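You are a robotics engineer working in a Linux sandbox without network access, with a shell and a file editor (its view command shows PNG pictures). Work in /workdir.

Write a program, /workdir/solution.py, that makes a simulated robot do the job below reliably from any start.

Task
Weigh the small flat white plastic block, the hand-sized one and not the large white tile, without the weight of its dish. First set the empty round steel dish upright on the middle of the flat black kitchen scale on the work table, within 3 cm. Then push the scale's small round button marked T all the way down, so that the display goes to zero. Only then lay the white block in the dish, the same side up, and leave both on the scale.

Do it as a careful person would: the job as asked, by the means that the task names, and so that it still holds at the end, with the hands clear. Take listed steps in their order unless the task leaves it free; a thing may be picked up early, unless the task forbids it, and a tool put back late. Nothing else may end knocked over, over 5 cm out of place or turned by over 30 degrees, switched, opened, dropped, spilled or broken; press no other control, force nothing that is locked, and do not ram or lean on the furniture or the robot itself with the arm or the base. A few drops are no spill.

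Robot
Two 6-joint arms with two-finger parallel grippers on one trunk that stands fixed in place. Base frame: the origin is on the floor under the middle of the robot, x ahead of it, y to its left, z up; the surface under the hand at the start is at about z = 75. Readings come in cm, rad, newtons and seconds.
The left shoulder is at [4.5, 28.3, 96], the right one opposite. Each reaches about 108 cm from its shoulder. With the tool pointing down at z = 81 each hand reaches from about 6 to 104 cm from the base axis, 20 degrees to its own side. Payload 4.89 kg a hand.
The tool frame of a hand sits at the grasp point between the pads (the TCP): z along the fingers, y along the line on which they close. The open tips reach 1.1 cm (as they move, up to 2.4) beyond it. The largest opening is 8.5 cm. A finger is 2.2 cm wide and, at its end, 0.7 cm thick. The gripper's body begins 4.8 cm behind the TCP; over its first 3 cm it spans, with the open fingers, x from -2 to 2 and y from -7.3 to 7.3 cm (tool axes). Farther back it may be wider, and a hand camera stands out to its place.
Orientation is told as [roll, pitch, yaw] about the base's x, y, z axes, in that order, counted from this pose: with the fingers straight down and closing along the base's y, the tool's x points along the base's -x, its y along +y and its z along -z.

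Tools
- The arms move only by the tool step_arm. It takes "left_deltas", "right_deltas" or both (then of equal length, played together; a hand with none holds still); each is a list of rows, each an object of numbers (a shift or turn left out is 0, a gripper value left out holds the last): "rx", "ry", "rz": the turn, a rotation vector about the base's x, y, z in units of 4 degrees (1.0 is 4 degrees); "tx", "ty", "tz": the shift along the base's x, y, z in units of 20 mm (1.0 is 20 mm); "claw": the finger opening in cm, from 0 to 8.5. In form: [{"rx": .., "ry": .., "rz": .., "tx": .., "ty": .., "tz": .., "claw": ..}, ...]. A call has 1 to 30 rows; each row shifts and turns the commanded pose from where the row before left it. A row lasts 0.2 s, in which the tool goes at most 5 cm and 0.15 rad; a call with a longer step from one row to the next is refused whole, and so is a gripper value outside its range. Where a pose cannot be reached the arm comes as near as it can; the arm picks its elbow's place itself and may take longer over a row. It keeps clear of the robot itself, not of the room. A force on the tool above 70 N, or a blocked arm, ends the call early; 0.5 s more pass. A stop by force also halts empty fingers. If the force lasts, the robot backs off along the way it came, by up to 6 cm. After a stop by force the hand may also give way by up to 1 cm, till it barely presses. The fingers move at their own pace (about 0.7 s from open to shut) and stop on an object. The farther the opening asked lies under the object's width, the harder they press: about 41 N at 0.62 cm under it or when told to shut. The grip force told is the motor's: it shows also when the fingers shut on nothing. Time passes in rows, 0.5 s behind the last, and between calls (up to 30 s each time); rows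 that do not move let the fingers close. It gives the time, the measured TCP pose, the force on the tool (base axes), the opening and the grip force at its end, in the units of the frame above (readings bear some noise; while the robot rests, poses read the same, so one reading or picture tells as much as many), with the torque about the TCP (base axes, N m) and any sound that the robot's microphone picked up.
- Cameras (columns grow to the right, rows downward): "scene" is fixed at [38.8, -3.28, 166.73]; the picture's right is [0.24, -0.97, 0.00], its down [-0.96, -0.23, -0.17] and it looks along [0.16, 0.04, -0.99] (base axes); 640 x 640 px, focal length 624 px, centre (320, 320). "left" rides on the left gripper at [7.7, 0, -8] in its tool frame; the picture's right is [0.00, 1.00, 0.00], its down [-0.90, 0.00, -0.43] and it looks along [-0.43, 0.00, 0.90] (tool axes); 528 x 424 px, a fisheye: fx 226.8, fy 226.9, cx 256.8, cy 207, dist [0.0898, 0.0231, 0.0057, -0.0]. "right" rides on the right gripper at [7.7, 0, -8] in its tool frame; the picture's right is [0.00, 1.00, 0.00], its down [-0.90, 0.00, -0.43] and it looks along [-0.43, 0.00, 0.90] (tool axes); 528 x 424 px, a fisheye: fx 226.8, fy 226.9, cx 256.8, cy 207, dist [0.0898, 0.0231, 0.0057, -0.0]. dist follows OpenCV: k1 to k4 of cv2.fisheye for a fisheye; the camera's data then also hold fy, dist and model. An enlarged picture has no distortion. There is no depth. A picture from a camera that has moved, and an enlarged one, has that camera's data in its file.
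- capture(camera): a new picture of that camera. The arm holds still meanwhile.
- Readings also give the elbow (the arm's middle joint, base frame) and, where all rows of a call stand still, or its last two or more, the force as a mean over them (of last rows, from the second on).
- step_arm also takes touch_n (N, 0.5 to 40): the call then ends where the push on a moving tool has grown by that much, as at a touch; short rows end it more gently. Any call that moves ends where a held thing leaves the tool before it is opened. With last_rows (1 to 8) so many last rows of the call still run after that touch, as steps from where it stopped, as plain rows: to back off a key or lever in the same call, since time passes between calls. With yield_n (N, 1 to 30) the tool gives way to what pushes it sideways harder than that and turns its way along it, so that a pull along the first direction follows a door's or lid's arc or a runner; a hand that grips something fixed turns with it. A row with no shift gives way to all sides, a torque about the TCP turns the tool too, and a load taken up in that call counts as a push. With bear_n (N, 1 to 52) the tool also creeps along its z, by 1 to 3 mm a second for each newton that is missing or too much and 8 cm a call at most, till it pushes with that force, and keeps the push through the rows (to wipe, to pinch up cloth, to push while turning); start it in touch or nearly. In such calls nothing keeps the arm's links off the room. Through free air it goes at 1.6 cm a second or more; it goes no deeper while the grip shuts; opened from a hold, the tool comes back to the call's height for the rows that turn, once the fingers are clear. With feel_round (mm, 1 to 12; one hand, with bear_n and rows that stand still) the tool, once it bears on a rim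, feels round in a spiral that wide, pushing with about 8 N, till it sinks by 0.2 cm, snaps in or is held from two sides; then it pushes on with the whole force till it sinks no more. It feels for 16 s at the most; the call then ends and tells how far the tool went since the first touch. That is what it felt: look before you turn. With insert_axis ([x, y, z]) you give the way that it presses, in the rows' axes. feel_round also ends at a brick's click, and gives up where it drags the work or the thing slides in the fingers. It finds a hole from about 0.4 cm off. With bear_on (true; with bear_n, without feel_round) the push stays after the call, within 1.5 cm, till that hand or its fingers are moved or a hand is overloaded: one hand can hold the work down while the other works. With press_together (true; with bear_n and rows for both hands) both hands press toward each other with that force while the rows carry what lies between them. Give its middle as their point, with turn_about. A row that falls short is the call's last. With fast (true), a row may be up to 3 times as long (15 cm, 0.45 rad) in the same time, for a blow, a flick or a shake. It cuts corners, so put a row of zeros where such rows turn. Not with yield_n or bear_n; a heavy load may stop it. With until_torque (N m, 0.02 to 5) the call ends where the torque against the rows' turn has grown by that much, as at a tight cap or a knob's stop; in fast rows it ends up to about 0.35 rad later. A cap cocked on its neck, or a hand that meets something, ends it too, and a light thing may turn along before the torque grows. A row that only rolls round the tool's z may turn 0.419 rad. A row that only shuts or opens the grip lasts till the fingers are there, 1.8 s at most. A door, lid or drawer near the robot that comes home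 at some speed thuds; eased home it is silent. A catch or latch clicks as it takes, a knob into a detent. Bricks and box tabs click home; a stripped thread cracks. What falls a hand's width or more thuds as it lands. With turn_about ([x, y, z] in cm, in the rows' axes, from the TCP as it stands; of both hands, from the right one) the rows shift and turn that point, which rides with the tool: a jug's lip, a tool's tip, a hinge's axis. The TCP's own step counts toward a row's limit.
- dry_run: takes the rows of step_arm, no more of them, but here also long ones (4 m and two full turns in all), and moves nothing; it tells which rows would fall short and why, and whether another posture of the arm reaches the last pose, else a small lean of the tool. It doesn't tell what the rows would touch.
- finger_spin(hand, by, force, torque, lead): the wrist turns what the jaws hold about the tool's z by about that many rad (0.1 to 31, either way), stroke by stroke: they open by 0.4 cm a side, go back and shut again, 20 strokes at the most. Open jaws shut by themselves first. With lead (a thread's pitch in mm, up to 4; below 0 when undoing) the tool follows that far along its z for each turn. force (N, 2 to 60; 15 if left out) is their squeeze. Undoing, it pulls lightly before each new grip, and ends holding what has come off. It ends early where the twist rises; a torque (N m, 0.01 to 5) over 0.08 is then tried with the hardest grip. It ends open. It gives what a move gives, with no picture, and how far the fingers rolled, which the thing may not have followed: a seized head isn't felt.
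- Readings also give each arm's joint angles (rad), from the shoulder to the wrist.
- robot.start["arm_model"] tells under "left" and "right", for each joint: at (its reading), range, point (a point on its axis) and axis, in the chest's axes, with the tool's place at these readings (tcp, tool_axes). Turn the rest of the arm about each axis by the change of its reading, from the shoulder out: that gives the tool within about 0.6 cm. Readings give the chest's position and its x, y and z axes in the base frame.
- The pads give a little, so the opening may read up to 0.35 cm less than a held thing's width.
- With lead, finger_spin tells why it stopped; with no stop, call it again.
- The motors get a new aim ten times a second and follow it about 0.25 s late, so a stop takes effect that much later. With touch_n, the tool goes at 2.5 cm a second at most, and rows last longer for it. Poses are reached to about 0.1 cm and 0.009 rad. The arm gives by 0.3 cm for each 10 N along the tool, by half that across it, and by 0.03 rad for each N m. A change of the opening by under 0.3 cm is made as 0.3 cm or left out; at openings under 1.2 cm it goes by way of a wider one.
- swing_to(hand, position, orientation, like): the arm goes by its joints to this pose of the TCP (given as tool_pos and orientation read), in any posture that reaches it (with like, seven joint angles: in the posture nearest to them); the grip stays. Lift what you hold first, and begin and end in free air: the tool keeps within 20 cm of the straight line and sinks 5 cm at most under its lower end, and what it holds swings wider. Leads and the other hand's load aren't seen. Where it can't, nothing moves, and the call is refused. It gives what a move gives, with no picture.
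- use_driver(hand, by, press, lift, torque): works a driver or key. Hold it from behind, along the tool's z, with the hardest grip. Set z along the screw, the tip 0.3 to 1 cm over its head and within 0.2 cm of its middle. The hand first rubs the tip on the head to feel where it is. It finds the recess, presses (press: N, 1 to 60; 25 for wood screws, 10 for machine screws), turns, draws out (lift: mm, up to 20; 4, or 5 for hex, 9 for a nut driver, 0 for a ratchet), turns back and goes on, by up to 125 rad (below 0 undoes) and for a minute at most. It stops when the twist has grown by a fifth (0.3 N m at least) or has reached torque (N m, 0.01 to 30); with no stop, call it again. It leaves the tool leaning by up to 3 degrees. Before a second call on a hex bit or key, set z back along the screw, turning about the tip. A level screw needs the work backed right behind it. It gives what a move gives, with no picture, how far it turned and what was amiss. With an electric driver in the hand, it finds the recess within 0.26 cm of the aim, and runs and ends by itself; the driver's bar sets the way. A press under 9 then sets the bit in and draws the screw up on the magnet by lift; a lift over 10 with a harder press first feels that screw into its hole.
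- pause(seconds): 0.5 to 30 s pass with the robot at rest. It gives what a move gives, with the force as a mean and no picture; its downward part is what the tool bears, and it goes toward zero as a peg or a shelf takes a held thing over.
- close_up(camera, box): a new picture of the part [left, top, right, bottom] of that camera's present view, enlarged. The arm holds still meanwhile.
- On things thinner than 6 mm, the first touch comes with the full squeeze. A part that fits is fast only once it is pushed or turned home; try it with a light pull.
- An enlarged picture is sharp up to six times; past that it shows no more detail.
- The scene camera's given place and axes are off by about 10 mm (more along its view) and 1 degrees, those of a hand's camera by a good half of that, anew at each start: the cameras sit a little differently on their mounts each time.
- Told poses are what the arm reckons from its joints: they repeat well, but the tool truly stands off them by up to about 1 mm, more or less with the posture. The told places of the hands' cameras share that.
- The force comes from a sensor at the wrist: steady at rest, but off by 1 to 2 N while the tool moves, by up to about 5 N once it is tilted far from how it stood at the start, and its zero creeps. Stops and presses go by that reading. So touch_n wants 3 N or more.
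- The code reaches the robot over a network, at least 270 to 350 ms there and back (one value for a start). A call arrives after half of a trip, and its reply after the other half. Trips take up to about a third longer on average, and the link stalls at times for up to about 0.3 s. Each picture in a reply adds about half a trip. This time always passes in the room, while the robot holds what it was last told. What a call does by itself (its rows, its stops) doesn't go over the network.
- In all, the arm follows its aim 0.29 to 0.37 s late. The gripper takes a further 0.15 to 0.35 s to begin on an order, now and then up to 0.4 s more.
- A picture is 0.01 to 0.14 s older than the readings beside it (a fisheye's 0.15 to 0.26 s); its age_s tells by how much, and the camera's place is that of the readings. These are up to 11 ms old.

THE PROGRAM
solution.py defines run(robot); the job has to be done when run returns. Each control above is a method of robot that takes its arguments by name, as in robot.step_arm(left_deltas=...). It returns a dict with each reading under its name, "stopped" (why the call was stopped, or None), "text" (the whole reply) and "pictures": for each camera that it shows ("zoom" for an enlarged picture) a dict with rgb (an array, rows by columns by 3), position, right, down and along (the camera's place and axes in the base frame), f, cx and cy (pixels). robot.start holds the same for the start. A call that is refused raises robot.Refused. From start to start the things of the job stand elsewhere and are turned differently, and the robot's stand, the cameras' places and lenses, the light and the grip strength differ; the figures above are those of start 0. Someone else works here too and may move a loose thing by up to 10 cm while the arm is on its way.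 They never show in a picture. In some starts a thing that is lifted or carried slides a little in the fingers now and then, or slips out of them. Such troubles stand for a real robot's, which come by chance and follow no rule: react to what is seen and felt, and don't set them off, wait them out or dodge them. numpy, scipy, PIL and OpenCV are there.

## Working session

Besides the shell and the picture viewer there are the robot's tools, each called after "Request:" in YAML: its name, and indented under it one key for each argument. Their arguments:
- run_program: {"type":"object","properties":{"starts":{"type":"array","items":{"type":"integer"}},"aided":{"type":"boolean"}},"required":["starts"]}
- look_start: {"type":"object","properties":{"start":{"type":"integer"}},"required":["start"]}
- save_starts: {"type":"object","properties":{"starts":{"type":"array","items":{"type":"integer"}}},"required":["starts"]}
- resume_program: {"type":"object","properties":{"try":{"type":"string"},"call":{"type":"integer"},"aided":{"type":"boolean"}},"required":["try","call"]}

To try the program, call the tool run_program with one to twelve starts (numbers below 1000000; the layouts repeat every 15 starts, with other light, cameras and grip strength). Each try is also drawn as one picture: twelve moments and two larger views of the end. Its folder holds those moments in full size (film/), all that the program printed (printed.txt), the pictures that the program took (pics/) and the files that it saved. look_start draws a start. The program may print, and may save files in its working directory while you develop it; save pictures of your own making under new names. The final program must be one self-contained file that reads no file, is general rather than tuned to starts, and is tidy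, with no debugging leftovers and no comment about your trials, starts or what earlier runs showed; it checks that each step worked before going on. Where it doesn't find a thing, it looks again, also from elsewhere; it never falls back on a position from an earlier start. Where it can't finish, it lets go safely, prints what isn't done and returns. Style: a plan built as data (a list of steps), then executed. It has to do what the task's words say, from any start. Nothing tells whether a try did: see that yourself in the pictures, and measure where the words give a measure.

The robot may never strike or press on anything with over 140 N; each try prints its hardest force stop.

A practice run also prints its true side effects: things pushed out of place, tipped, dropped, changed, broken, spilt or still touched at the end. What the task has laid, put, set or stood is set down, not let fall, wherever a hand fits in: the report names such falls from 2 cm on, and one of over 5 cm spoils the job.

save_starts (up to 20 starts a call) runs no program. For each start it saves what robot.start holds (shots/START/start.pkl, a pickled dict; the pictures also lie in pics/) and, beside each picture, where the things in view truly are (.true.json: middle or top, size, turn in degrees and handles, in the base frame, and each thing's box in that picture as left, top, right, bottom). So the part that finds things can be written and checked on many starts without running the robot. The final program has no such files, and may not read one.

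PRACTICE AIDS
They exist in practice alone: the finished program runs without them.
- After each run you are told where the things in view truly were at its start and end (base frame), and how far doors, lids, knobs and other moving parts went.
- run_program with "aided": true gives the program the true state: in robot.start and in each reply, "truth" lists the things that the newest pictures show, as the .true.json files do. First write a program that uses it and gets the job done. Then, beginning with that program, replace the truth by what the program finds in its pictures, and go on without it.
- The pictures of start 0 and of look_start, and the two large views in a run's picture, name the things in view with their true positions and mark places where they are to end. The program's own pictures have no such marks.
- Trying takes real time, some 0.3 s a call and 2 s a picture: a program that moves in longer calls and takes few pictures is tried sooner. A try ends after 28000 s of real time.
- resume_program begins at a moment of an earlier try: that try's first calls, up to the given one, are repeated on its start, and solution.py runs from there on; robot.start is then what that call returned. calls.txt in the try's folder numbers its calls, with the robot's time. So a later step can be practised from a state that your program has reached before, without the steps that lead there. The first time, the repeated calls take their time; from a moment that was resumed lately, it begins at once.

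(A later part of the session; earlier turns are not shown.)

View /workdir/dev/m0.png

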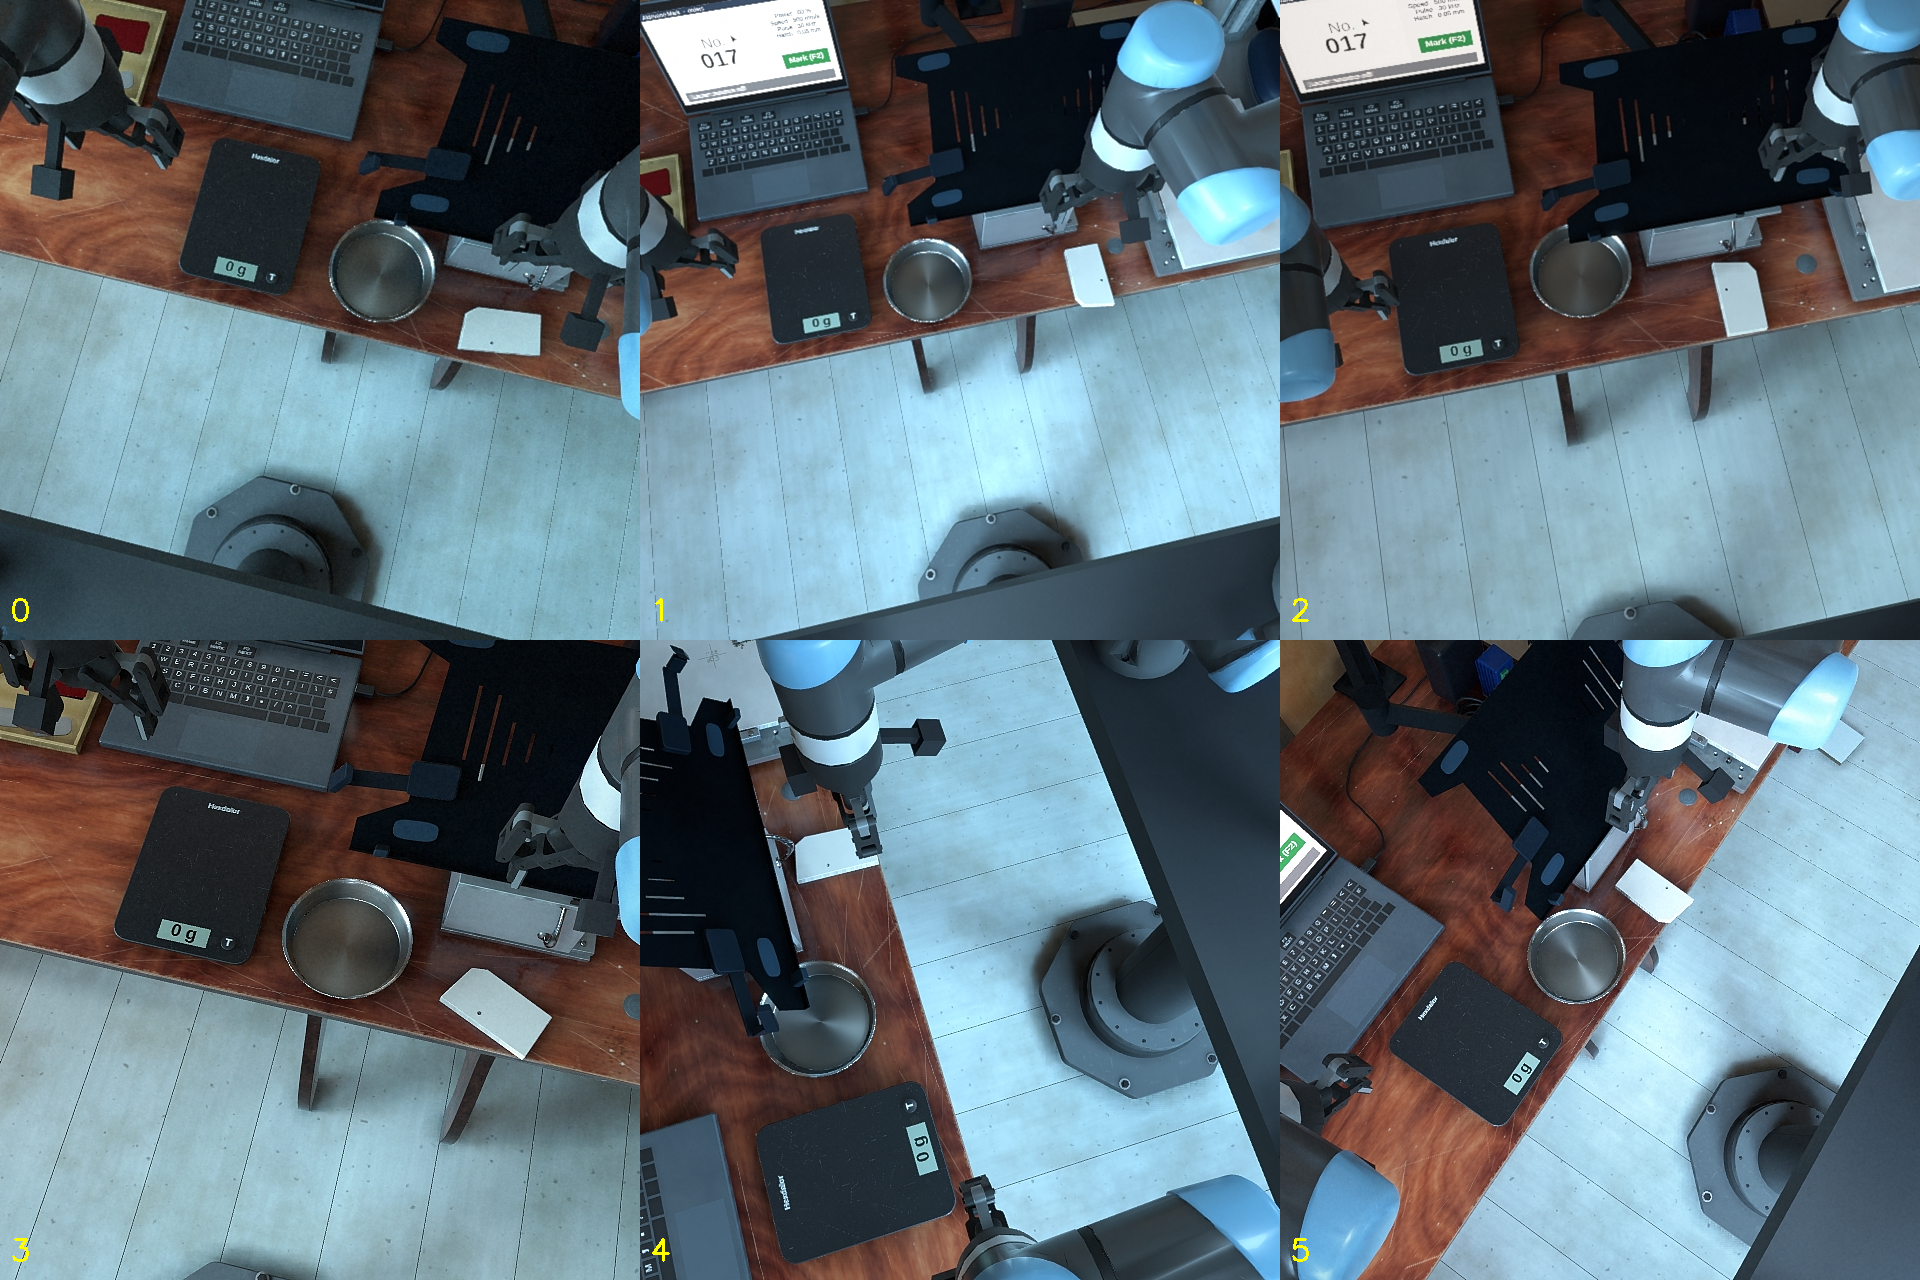

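View /workdir/dev/m1.png

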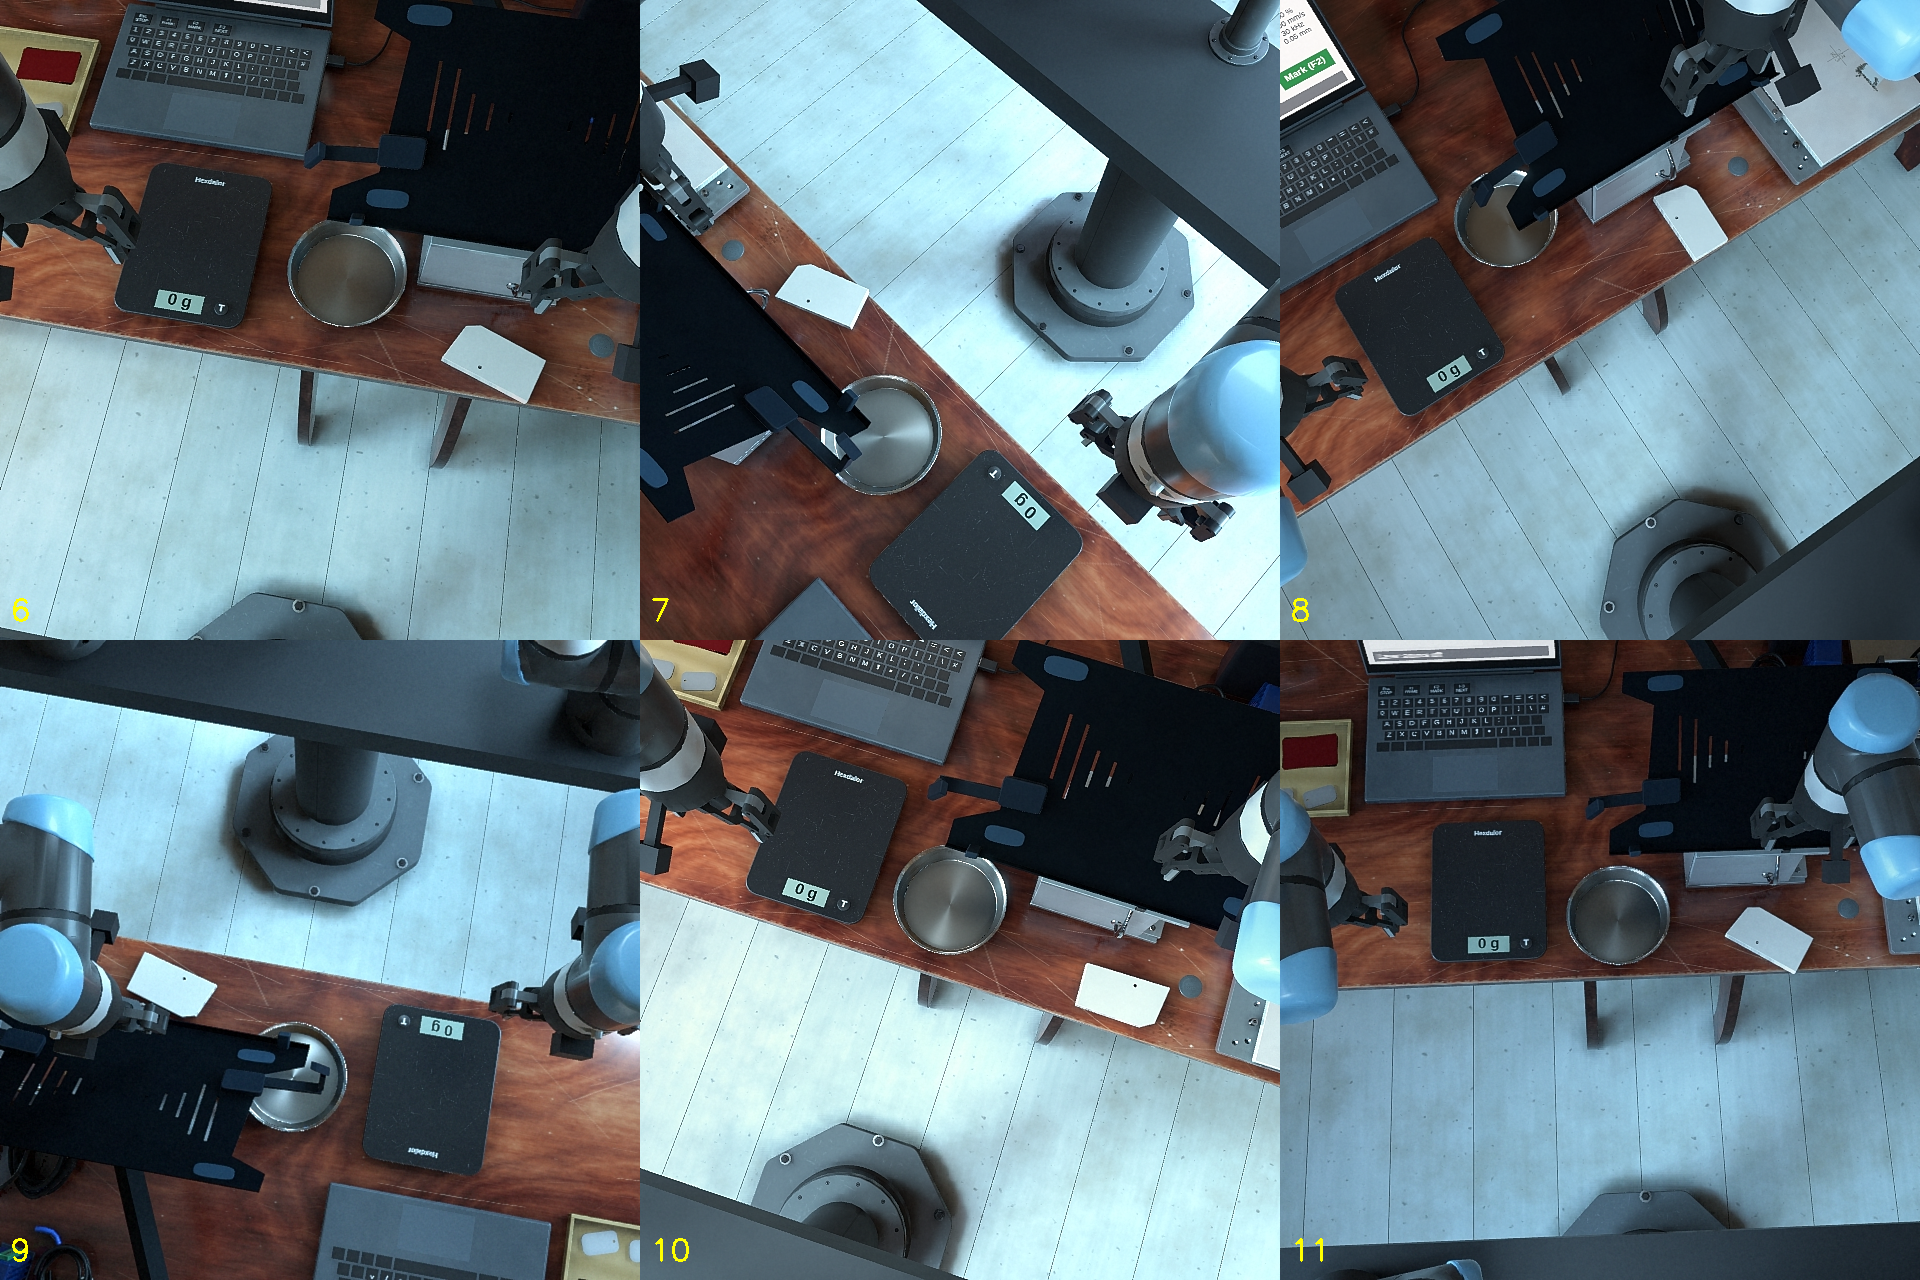

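View /workdir/dev/m2.png

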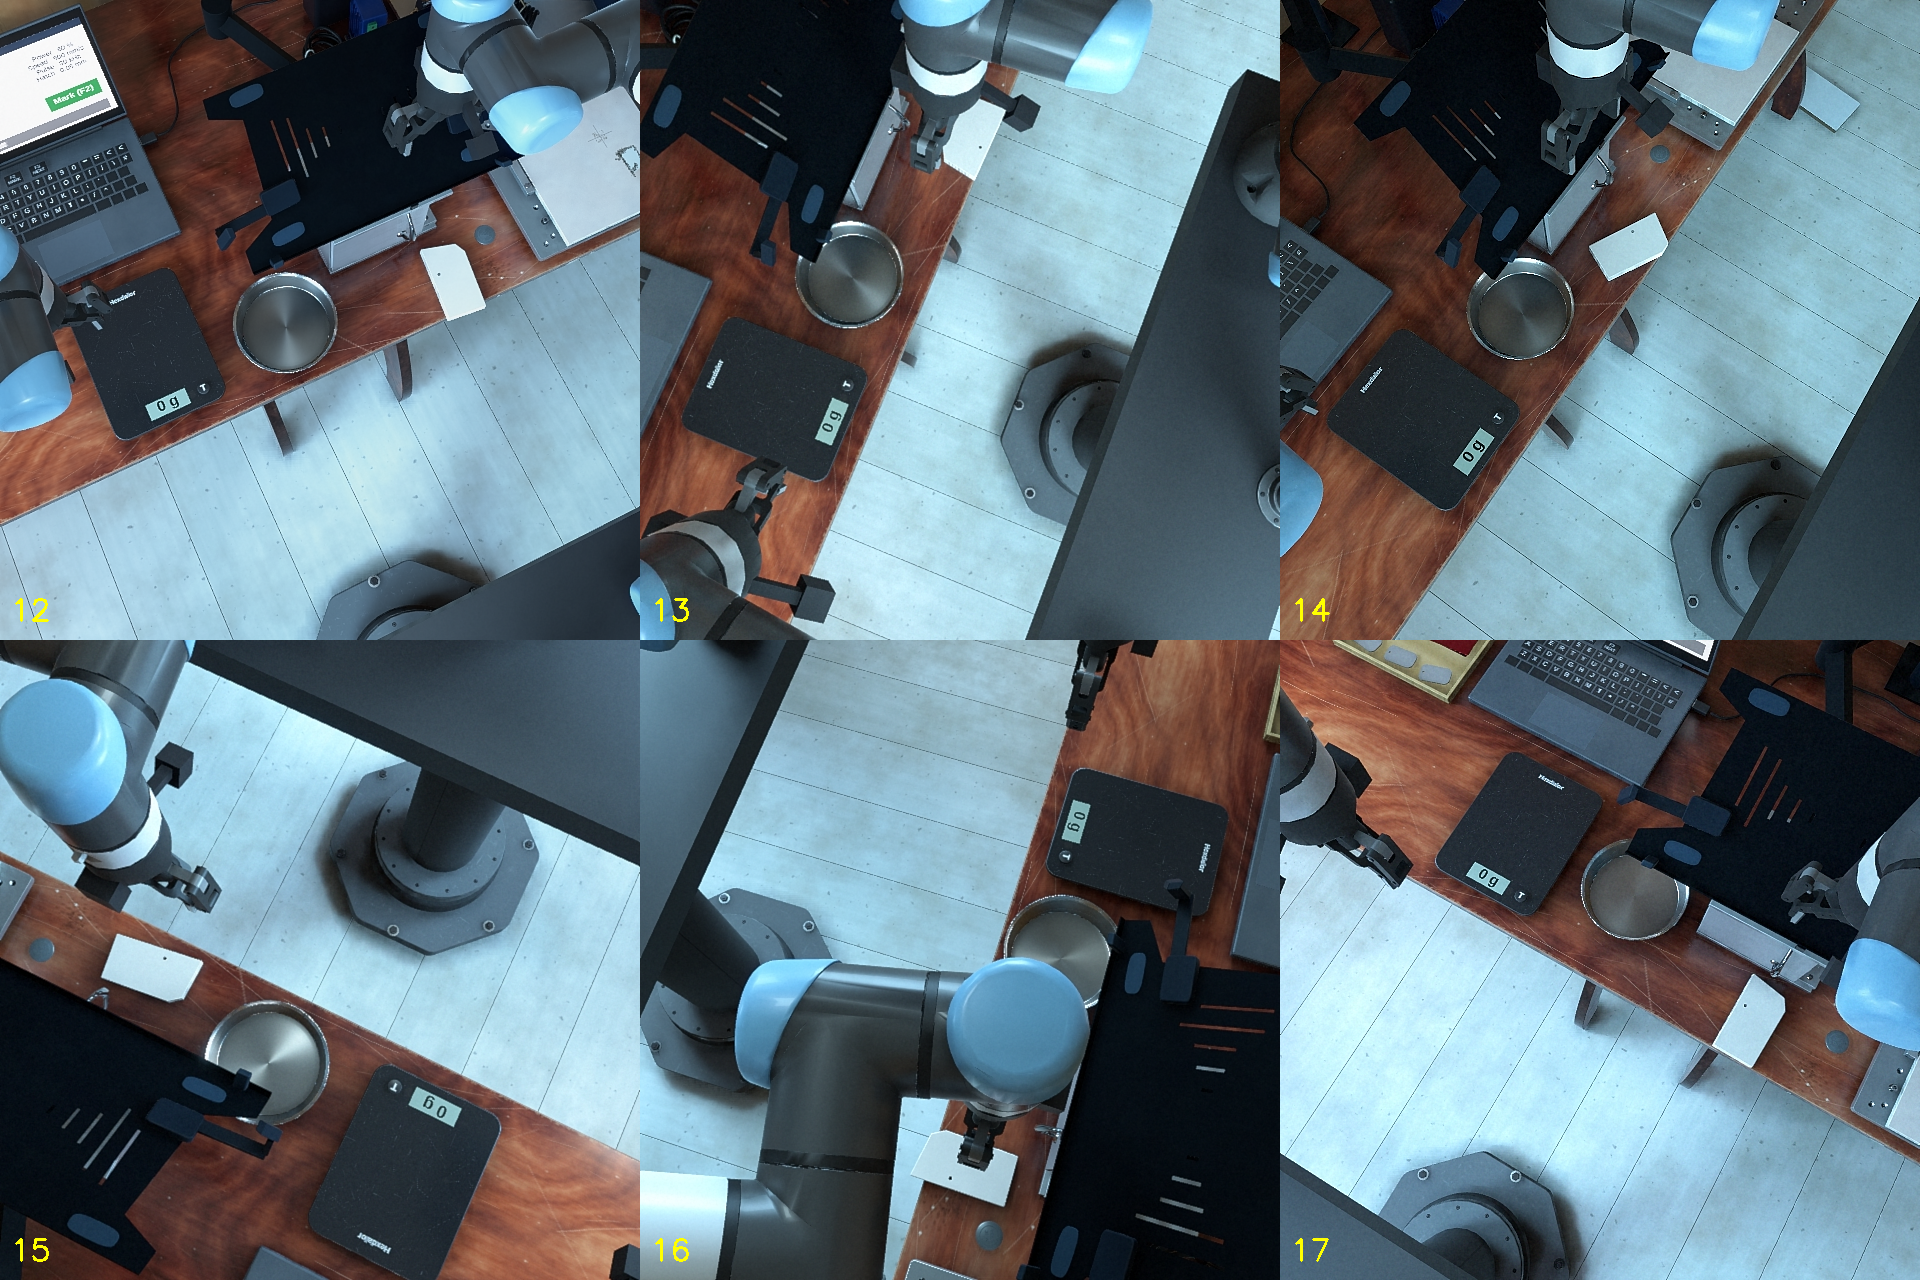

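```bash
cd /workdir; cat > dev/mont2.py <<'E'
import pickle, json, numpy as np, cv2
for k,grp in enumerate([range(0,6),range(6,12)]):
    ims=[]
    for s in grp:
        st=pickle.load(open(f'shots/{s}/start.pkl','rb'))
        for c in ['right','left']:
            im=st['pictures'][c]['rgb'][:,:,::-1].copy()
            cv2.putText(im,str(s)+c,(10,40),0,1,(0,255,255),2)
            ims.append(im)
    cv2.imwrite(f'dev/h{k}.png',np.vstack([np.hstack(ims[:4]),np.hstack(ims[4:8]),np.hstack(ims[8:])]))
E
python3 dev/mont2.py
```

```text
(no output)
```

View /workdir/dev/h0.png

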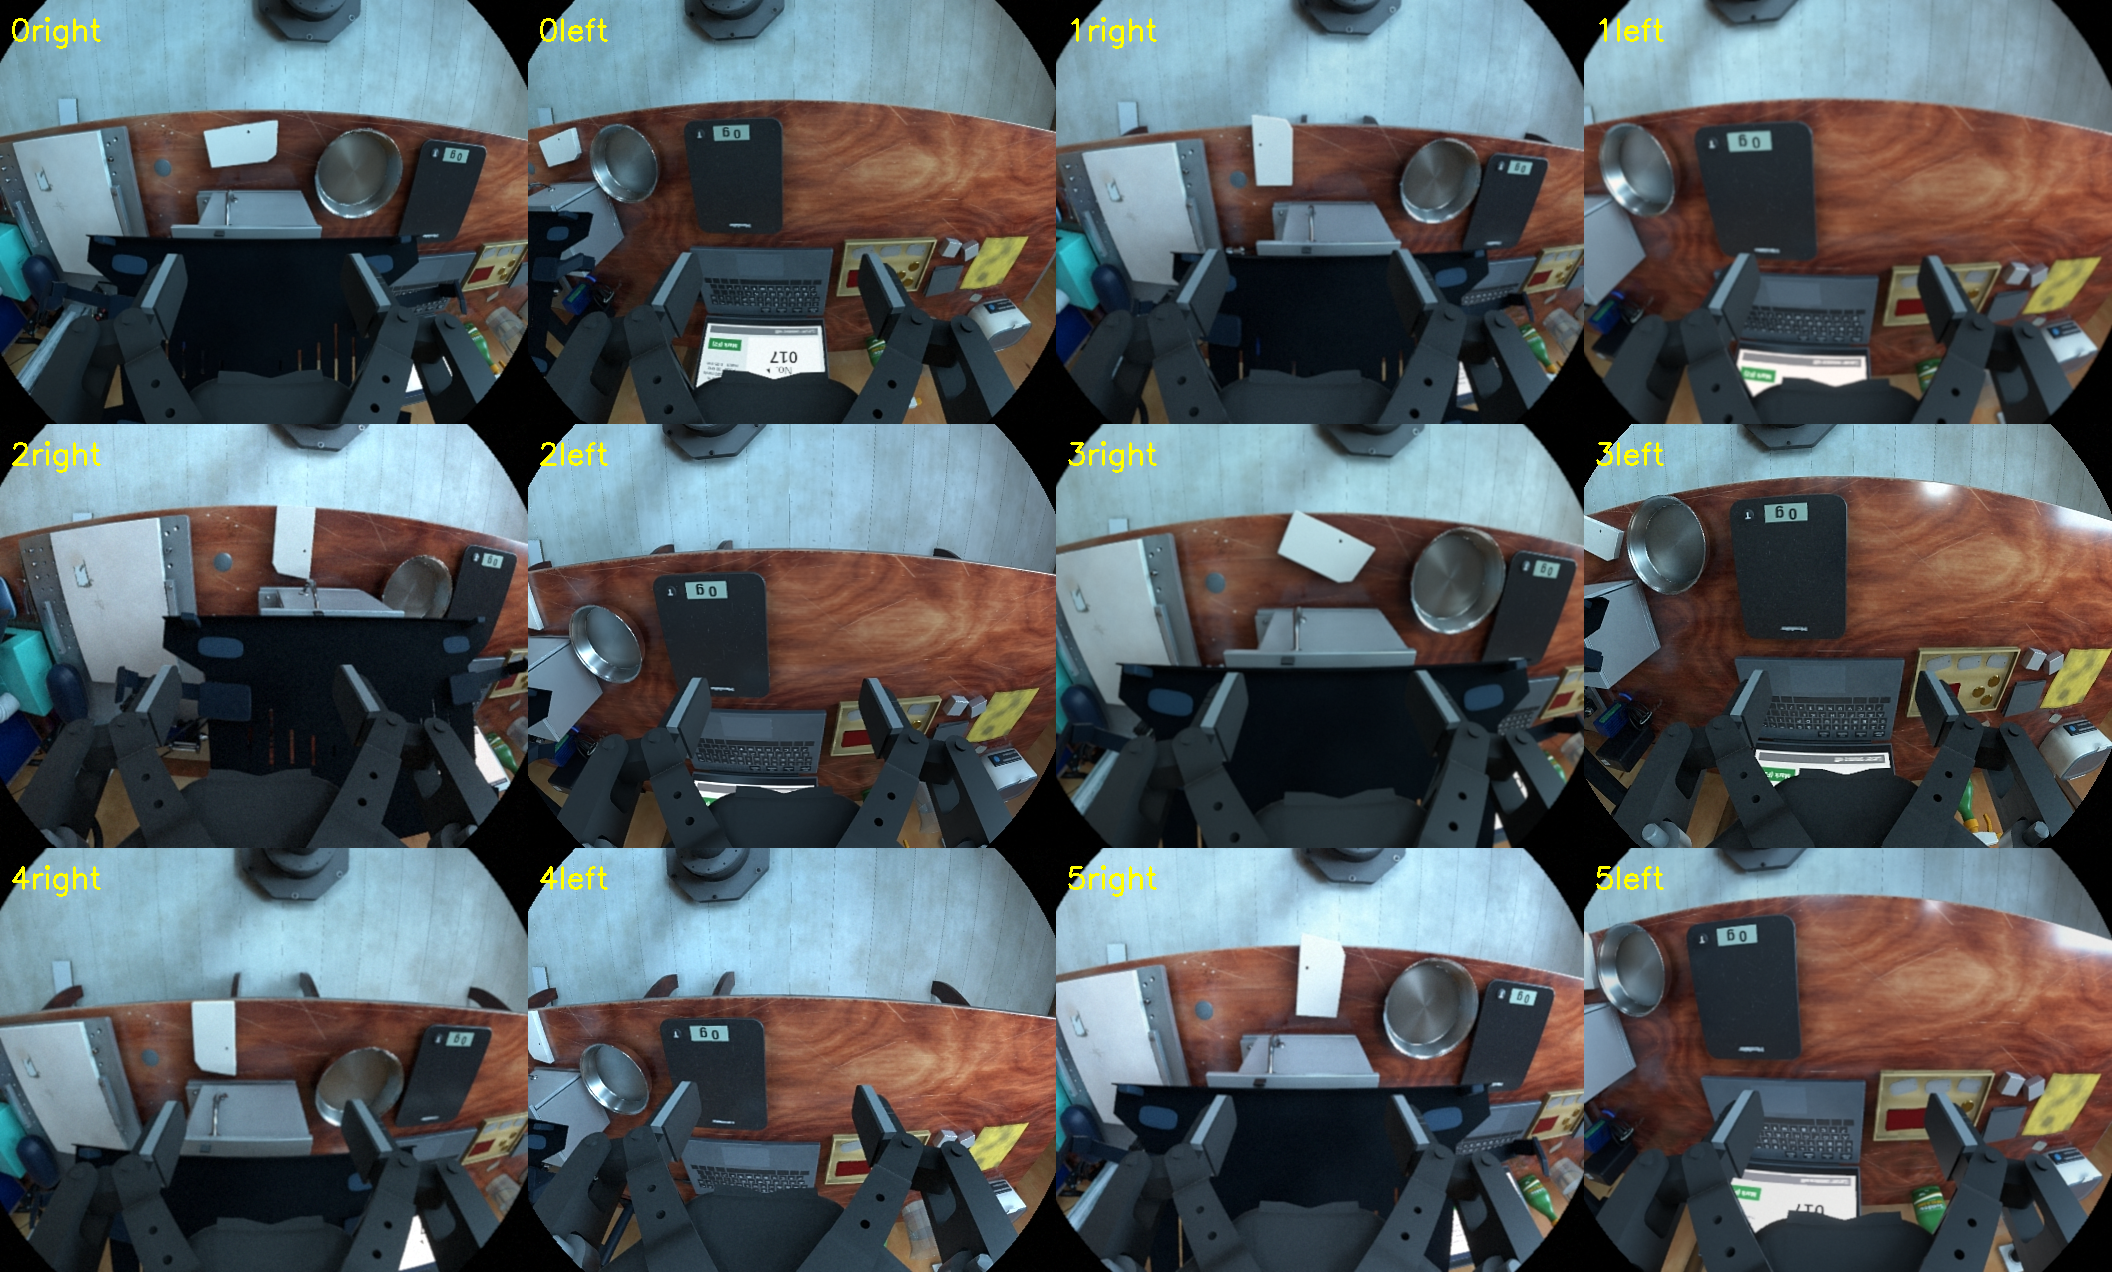

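```bash
cd /workdir; cat > dev/base.py <<'E'
import numpy as np, cv2, pickle
from scipy.spatial.transform import Rotation as Rot
R0=np.diag([-1.,1,-1])
def ori(rpy): return Rot.from_euler('xyz',rpy).as_matrix()@R0
def pose(yaw=0,pitch=0,roll=0): return ori(np.radians([roll,pitch,yaw]))
class Rig:
    def __init__(s,robot):
        s.r=robot; s.last=dict(robot.start); s.log=[]
    def upd(s,rep):
        s.last.update(rep); return rep
    def pos(s,h): return np.array(s.last[h+'_tool_pos'],float)
    def rot(s,h): return ori(s.last[h+'_orientation'])
    def move(s,h,p=None,R=None,claw=None,step=3.0,turn=0.14,hold=0,**kw):
        p0,Ra=s.pos(h),s.rot(h)
        d=np.zeros(3) if p is None else np.array(p,float)-p0
        w=np.zeros(3) if R is None else Rot.from_matrix(R@Ra.T).as_rotvec()
        n=max(1,int(np.ceil(max(np.linalg.norm(d)/step,np.linalg.norm(w)/turn))))
        row=dict(zip(['tx','ty','tz','rx','ry','rz'],map(float,np.r_[d/n/2,np.degrees(w)/n/4])))
        if claw is not None: row['claw']=claw
        rows=[row]*n+[{'tx':0.}]*hold
        for i in range(0,len(rows),30):
            rep=s.upd(s.r.step_arm(**{h+'_deltas':rows[i:i+30]},**kw))
            if rep['stopped']: print('STOP',rep['stopped']); break
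        print(h,'->',np.round(p,1) if p is not None else None,'at',rep[h+'_tool_pos'],rep[h+'_orientation'],'F',rep[h+'_ft_force'],'T',rep[h+'_ft_torque'],'w',rep[h+'_gripper_width'],rep[h+'_finger_force'],'t',rep['time_s'],list(rep.get('pictures',{})))
        return rep
    def snap(s,c,tag='',box=None):
        rep=s.r.capture(camera=c) if box is None else s.r.close_up(camera=c,box=box)
        s.upd(rep); s.log.append((tag,c,rep)); return rep
    def save(s): pickle.dump(s.log,open('log.pkl','wb'))
E
cat dev/base.py > solution.py; cat >> solution.py <<'E'
def run(robot):
    g=Rig(robot)
    rep=g.move('right',[50,-23,106]); print(rep['text']); print(rep.keys())
    rep=g.snap('right','a'); print(rep['text']); print(rep.keys())
    g.move('right',[48,-23,92],pose(pitch=-25)); g.snap('right','b')
    g.move('right',[46,-23,88],pose(pitch=-50)); g.snap('right','c')
    rep=g.snap('right','cz',[150,100,380,300]); print(rep['text'], {k:v for k,v in rep['pictures']['zoom'].items() if k!='rgb'}, rep['pictures']['zoom']['rgb'].shape)
    g.move('right',[46,-38,88],pose(pitch=-50)); g.snap('right','d')
    g.move('right',[46,-8,88],pose(pitch=-50)); g.snap('right','e')
    g.move('right',[48,-8,100],pose(pitch=-30)); g.snap('right','f')
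    g.move('right',[48,-23,100],pose()); 
    g.move('right',[50,-23,80],pose()); g.snap('right','g'); g.snap('scene','g')
    g.move('left',[56,16,95],pose(yaw=-90,pitch=-45)); g.snap('left','h')
    g.move('left',[56,12,86],pose(yaw=-90,pitch=-55)); g.snap('left','i')
    g.snap('left','iz',[130,60,390,300])
    g.move('left',[66,16,92],pose(yaw=-90,pitch=-55)); g.snap('left','j')
    g.move('left',[60,12,95],pose(yaw=-60,pitch=-10)); g.snap('left','k')
    g.move('right',[50,-23,80],pose(yaw=90)); g.snap('left','l'); g.snap('scene','l')
    g.save()
E
```

```text
(no output)
```

Request:
run_program:
  starts: [0]
  aided: true

```text
start 0: the program ran to its end; ended at 37 s after 29 calls; force stops 0; side effects: none; picture: runs/002_start0/film.png
truly, at the start (base frame, cm): steel parts dish middle [61.6, -6.7, 77.1], turned 178.0 degrees; kitchen scale pan top [67.8, 14.0, 76.8], turned -90.0 degrees; kitchen scale tare button middle [57.4, 8.5, 76.9], slid to -0.0 (shut 0.0, open 0.2); white plastic block middle [57.6, -25.3, 75.7], turned 10.0 degrees; dish top [61.6, -6.7, 76.4], turned 178.0 degrees; laptop tray middle [73.2, -23.8, 98.5], turned to -0.0 degrees (shut 0.0, open 40.0); lens locker door middle [65.6, -23.3, 82.7], turned to 0.0 degrees (shut 0.0, open 100.0); tray side clamp middle [69.1, -3.5, 97.6], slid to 0.0 (shut 0.0, open 6.4); tray side clamp middle [69.0, -44.1, 97.6], slid to 0.0 (shut 0.0, open 6.4); aluminium lens locker middle [72.2, -24.6, 83.1], turned -90.0 degrees; kitchen scale middle [66.0, 14.0, 75.9], turned -90.0 degrees; steel test disc middle [61.4, -39.6, 75.1], turned -70.0 degrees; stop screw middle [58.7, -47.8, 77.9], turned -90.0 degrees; coiled motor lead middle [84.2, -37.3, 77.3],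 turned -90.0 degrees; steel tag middle [82.7, 40.1, 75.5], turned -73.0 degrees; laptop middle [92.0, 17.5, 75.9], turned -90.0 degrees
truly, at the end (base frame, cm): steel parts dish middle [61.6, -6.7, 77.1], turned 178.0 degrees; kitchen scale pan top [67.8, 14.0, 76.8], turned -90.0 degrees; kitchen scale tare button middle [57.4, 8.5, 76.9], slid to -0.0 (shut 0.0, open 0.2); white plastic block middle [57.6, -25.3, 75.7], turned 10.0 degrees; dish top [61.6, -6.7, 76.4], turned 178.0 degrees; lens locker door middle [65.6, -23.3, 82.7], turned to 0.0 degrees (shut 0.0, open 100.0); tray side clamp middle [69.1, -3.5, 97.6], slid to 0.0 (shut 0.0, open 6.4); kitchen scale middle [66.0, 14.0, 75.9], turned -90.0 degrees; steel test disc middle [61.4, -39.6, 75.1], turned -70.0 degrees; aluminium lens locker middle [72.2, -24.6, 83.1], turned -90.0 degrees; stop screw middle [58.7, -47.8, 77.9], turned -90.0 degrees; laptop tray middle [73.2, -23.8, 98.5], turned to -0.0 degrees (shut 0.0, open 40.0); tray side clamp middle [69.0, -44.1, 97.6], slid to 0.0 (shut 0.0, open 6.4); coiled motor lead middle [84.2, -37.3, 77.3], turned -90.0 degrees; laptop middle [92.0, 17.5, 75.9], turned -90.0 degrees; steel tag middle [82.7, 40.1, 75.5], turned -73.0 degrees
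truly, parts that move: kitchen scale tare button slides from 0 (shut) to 2 (open) mm: -0 at the start, -0 to -0 on the way, -0 at the end; laptop tray turns from 0 (shut) to 40 (open) degrees: -0 at the start, -0 to -0 on the way, -0 at the end; lens locker door turns from 0 (shut) to 100 (open) degrees: 0 at the start, 0 to 0 on the way, 0 at the end; tray side clamp slides from 0 (shut) to 64 (open) mm: 0 at the start, 0 to 0 on the way, 0 at the end
osition: [-0.0, -0.0, 96.0]
chest axes: [[1.0, -0.0001, 0.0], [0.0001, 1.0, 0.0], [0.0, 0.0, 1.0]]
dict_keys(['stopped', 'text', 'time_s', 'left_tool_pos', 'left_orientation', 'left_ft_force', 'left_ft_torque', 'left_gripper_width', 'left_finger_force', 'left_joint angles', 'left_elbow', 'right_tool_pos', 'right_orientation', 'right_ft_force', 'right_ft_torque', 'right_gripper_width', 'right_finger_force', 'right_joint angles', 'right_elbow', "right joints allow a turn about the tool's z of", 'chest position', 'chest axes', 'truth', 'pictures'])
taken
dict_keys(['stopped', 'text', 'taken', 'truth', 'pictures'])
right -> [ 48 -23  92] at [48.02, -23.02, 91.99] [-0.003, -0.438, 0.0] F [-2.3, -1.5, -0.3] T [0.15, -0.33, 0.08] w 8.51 0.1 t 4.1 []
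right -> [ 46 -23  88] at [45.97, -23.01, 87.98] [0.007, -0.869, -0.005] F [-4.6, -3.8, -0.8] T [0.34, -0.55, 0.38] w 8.51 0.1 t 6.3 []
2.03 times; it has an f, cx and cy of its own {'position': array([ 34.9 , -23.02,  87.26]), 'right': array([-1.0e-04,  1.0e+00,  4.4e-03]), 'down': array([ 0.2527, -0.0042,  0.9675]), 'along': array([ 0.9675,  0.0013, -0.2527]), 'f': 461.3, 'cx': 242.5, 'cy': 281.6, 'age_s': 0.233} (528, 528, 3)
right -> [ 46 -38  88] at [46.02, -29.56, 87.96] [0.007, -0.871, -0.005] F [-4.8, -3.7, -1.6] T [0.32, -0.65, 0.36] w 8.51 0.1 t 8.8 []
right -> [46 -8 88] at [46.0, -7.96, 88.08] [-0.012, -0.873, 0.009] F [-4.9, -4.3, -1.3] T [0.38, -0.62, 0.45] w 8.51 0.0 t 11.8 []
right -> [ 48  -8 100] at [47.99, -8.07, 99.98] [0.002, -0.527, 0.0] F [-2.5, -2.0, -1.1] T [0.24, -0.41, 0.13] w 8.51 0.0 t 14.2 []
right -> [ 48 -23 100] at [47.99, -23.01, 99.95] [0.007, 0.005, -0.004] F [0.3, 0.5, -0.2] T [-0.08, 0.04, -0.01] w 8.51 0.0 t 16.8 []
right -> [ 50 -23  80] at [50.06, -23.02, 79.97] [-0.002, 0.0, 0.002] F [0.1, 0.0, 0.5] T [0.0, 0.0, 0.02] w 8.51 0.0 t 19.2 []
left -> [56 16 95] at [56.0, 15.9, 94.98] [0.005, -0.784, -1.571] F [-1.2, -1.1, 0.6] T [0.18, -0.13, 0.13] w 8.51 0.0 t 23.9 []
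left -> [56 12 86] at [55.96, 12.0, 86.0] [-0.003, -0.962, -1.574] F [-2.1, -2.2, 0.6] T [0.24, -0.17, 0.25] w 8.51 0.0 t 26.1 []
left -> [66 16 92] at [65.98, 16.03, 91.96] [-0.005, -0.964, -1.566] F [-2.5, -1.7, 0.3] T [0.18, -0.21, 0.3] w 8.51 0.0 t 28.9 []
left -> [60 12 95] at [60.08, 11.95, 95.0] [0.005, -0.169, -1.05] F [-1.3, 0.2, -0.2] T [-0.05, -0.18, 0.05] w 8.51 0.1 t 31.9 []
right -> [ 50 -23  80] at [49.93, -23.02, 79.98] [-0.002, 0.0, 1.567] F [0.2, -0.2, 0.0] T [0.03, 0.02, 0.0] w 8.51 0.0 t 35.8 []
```

```bash
cd /workdir; ls -R runs/002_start0 | head -80; head -40 runs/002_start0/printed.txt; cat runs/002_start0/calls.txt
```

```text
runs/002_start0:
calls.txt
film
film.png
log.pkl
pics
printed.txt
solution.py

runs/002_start0/film:
00_0s.png
01_6s.png
02_6s.png
03_12s.png
04_19s.png
05_20s.png
06_20s.png
07_26s.png
08_32s.png
09_37s.png
10_37s.png
11_37s.png

runs/002_start0/pics:
000_left.json
000_left.png
000_right.json
000_right.png
000_scene.json
000_scene.png
002_right.json
002_right.png
004_right.json
004_right.png
007_right.json
007_right.png
008_zoom.json
008_zoom.png
010_right.json
010_right.png
013_right.json
013_right.png
015_right.json
015_right.png
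019_right.json
019_right.png
020_scene.json
020_scene.png
022_left.json
022_left.png
025_left.json
025_left.png
026_zoom.json
026_zoom.png
028_left.json
028_left.png
031_left.json
031_left.png
033_left.json
033_left.png
034_scene.json
034_scene.png
right -> [ 50 -23 106] at [49.95, -22.96, 106.03] [0.0, -0.002, 0.0] F [-0.1, -0.1, -0.2] T [0.01, -0.03, -0.01] w 8.51 0.0 t 1.6 []
time_s: 1.6
left_tool_pos: [60.68, 22.67, 106.58]
left_orientation: [0.0, 0.0, 0.0]
left_ft_force: [-0.5, 0.0, -0.1]
left_ft_torque: [-0.01, -0.07, -0.01]
left_gripper_width: 8.51
left_finger_force: 0.1
left_joint angles: [0.106, 0.187, 0.0, 1.564, 1.751, 1.571, 0.106]
left_elbow: [13.79, 40.49, 137.81]
right_tool_pos: [49.95, -22.96, 106.03]
right_orientation: [0.0, -0.002, 0.0]
right_ft_force: [-0.1, -0.1, -0.2]
right_ft_torque: [0.01, -0.03, -0.01]
right_gripper_width: 8.51
right_finger_force: 0.0
right_joint angles: [0.126, -0.056, 0.0, 1.838, 1.784, 1.571, 0.126]
right_elbow: [3.61, -41.61, 138.4]
right joints allow a turn about the tool's z of: [2.793, -3.142]
chest position: [-0.0, -0.0, 96.0]
chest axes: [[1.0, -0.0001, 0.0], [0.0001, 1.0, 0.0], [0.0, 0.0, 1.0]]
dict_keys(['stopped', 'text', 'time_s', 'left_tool_pos', 'left_orientation', 'left_ft_force', 'left_ft_torque', 'left_gripper_width', 'left_finger_force', 'left_joint angles', 'left_elbow', 'right_tool_pos', 'right_orientation', 'right_ft_force', 'right_ft_torque', 'right_gripper_width', 'right_finger_force', 'right_joint angles', 'right_elbow', "right joints allow a turn about the tool's z of", 'chest position', 'chest axes', 'truth', 'pictures'])
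taken
dict_keys(['stopped', 'text', 'taken', 'truth', 'pictures'])
right -> [ 48 -23  92] at [48.02, -23.02, 91.99] [-0.003, -0.438, 0.0] F [-2.3, -1.5, -0.3] T [0.15, -0.33, 0.08] w 8.51 0.1 t 4.1 []
right -> [ 46 -23  88] at [45.97, -23.01, 87.98] [0.007, -0.869, -0.005] F [-4.6, -3.8, -0.8] T [0.34, -0.55, 0.38] w 8.51 0.1 t 6.3 []
2.03 times; it has an f, cx and cy of its own {'position': array([ 34.9 , -23.02,  87.26]), 'right': array([-1.0e-04,  1.0e+00,  4.4e-03]), 'down': array([ 0.2527, -0.0042,  0.9675]), 'along': array([ 0.9675,  0.0013, -0.2527]), 'f': 461.3, 'cx': 242.5, 'cy': 281.6, 'age_s': 0.233} (528, 528, 3)
right -> [ 46 -38  88] at [46.02, -29.56, 87.96] [0.007, -0.871, -0.005] F [-4.8, -3.7, -1.6] T [0.32, -0.65, 0.36] w 8.51 0.1 t 8.8 []
right -> [46 -8 88] at [46.0, -7.96, 88.08] [-0.012, -0.873, 0.009] F [-4.9, -4.3, -1.3] T [0.38, -0.62, 0.45] w 8.51 0.0 t 11.8 []
right -> [ 48  -8 100] at [47.99, -8.07, 99.98] [0.002, -0.527, 0.0] F [-2.5, -2.0, -1.1] T [0.24, -0.41, 0.13] w 8.51 0.0 t 14.2 []
right -> [ 48 -23 100] at [47.99, -23.01, 99.95] [0.007, 0.005, -0.004] F [0.3, 0.5, -0.2] T [-0.08, 0.04, -0.01] w 8.51 0.0 t 16.8 []
right -> [ 50 -23  80] at [50.06, -23.02, 79.97] [-0.002, 0.0, 0.002] F [0.1, 0.0, 0.5] T [0.0, 0.0, 0.02] w 8.51 0.0 t 19.2 []
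left -> [56 16 95] at [56.0, 15.9, 94.98] [0.005, -0.784, -1.571] F [-1.2, -1.1, 0.6] T [0.18, -0.13, 0.13] w 8.51 0.0 t 23.9 []
left -> [56 12 86] at [55.96, 12.0, 86.0] [-0.003, -0.962, -1.574] F [-2.1, -2.2, 0.6] T [0.24, -0.17, 0.25] w 8.51 0.0 t 26.1 []
left -> [66 16 92] at [65.98, 16.03, 91.96] [-0.005, -0.964, -1.566] F [-2.5, -1.7, 0.3] T [0.18, -0.21, 0.3] w 8.51 0.0 t 28.9 []
left -> [60 12 95] at [60.08, 11.95, 95.0] [0.005, -0.169, -1.05] F [-1.3, 0.2, -0.2] T [-0.05, -0.18, 0.05] w 8.51 0.1 t 31.9 []
right -> [ 50 -23  80] at [49.93, -23.02, 79.98] [-0.002, 0.0, 1.567] F [0.2, -0.2, 0.0] T [0.03, 0.02, 0.0] w 8.51 0.0 t 35.8 []
1 1.6 s step_arm
2 1.9 s capture
3 4.1 s step_arm
4 4.4 s capture
5 6.3 s step_arm
6 6.7 s capture
7 7.1 s close_up
8 8.8 s step_arm
9 9.1 s capture
10 11.8 s step_arm
11 12.1 s capture
12 14.2 s step_arm
13 14.6 s capture
14 16.8 s step_arm
15 19.2 s step_arm
16 19.6 s capture
17 20.1 s capture
18 23.9 s step_arm
19 24.2 s capture
20 26.1 s step_arm
21 26.4 s capture
22 26.9 s close_up
23 28.9 s step_arm
24 29.4 s capture
25 31.9 s step_arm
26 32.2 s capture
27 35.8 s step_arm
28 36.1 s capture
29 36.5 s capture
```

View /workdir/runs/002_start0/film.png

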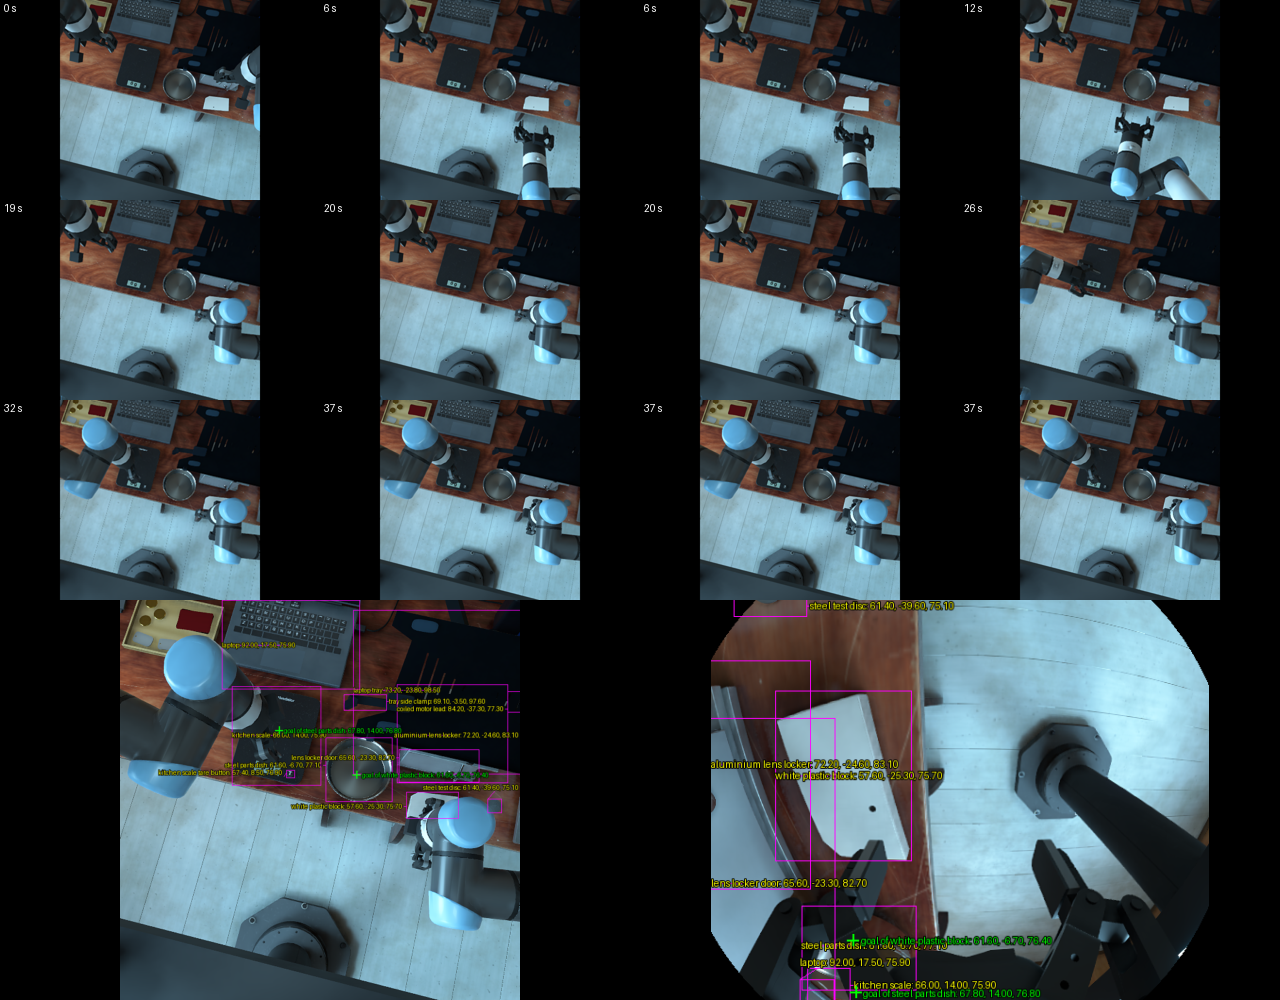

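```bash
cd /workdir; python3 - <<'E'
import cv2,numpy as np
d='runs/002_start0/pics/'
n=['007_right','013_right','015_right','022_left','025_left','028_left']
ims=[cv2.resize(cv2.imread(d+k+'.png'),None,fx=1.25,fy=1.25,interpolation=cv2.INTER_CUBIC) for k in n]
ims=[(255*(i/255.)**0.7).astype(np.uint8) for i in ims]
cv2.imwrite('dev/v.png',np.vstack([np.hstack(ims[:3]),np.hstack(ims[3:])]))
E
```

```text
(no output)
```

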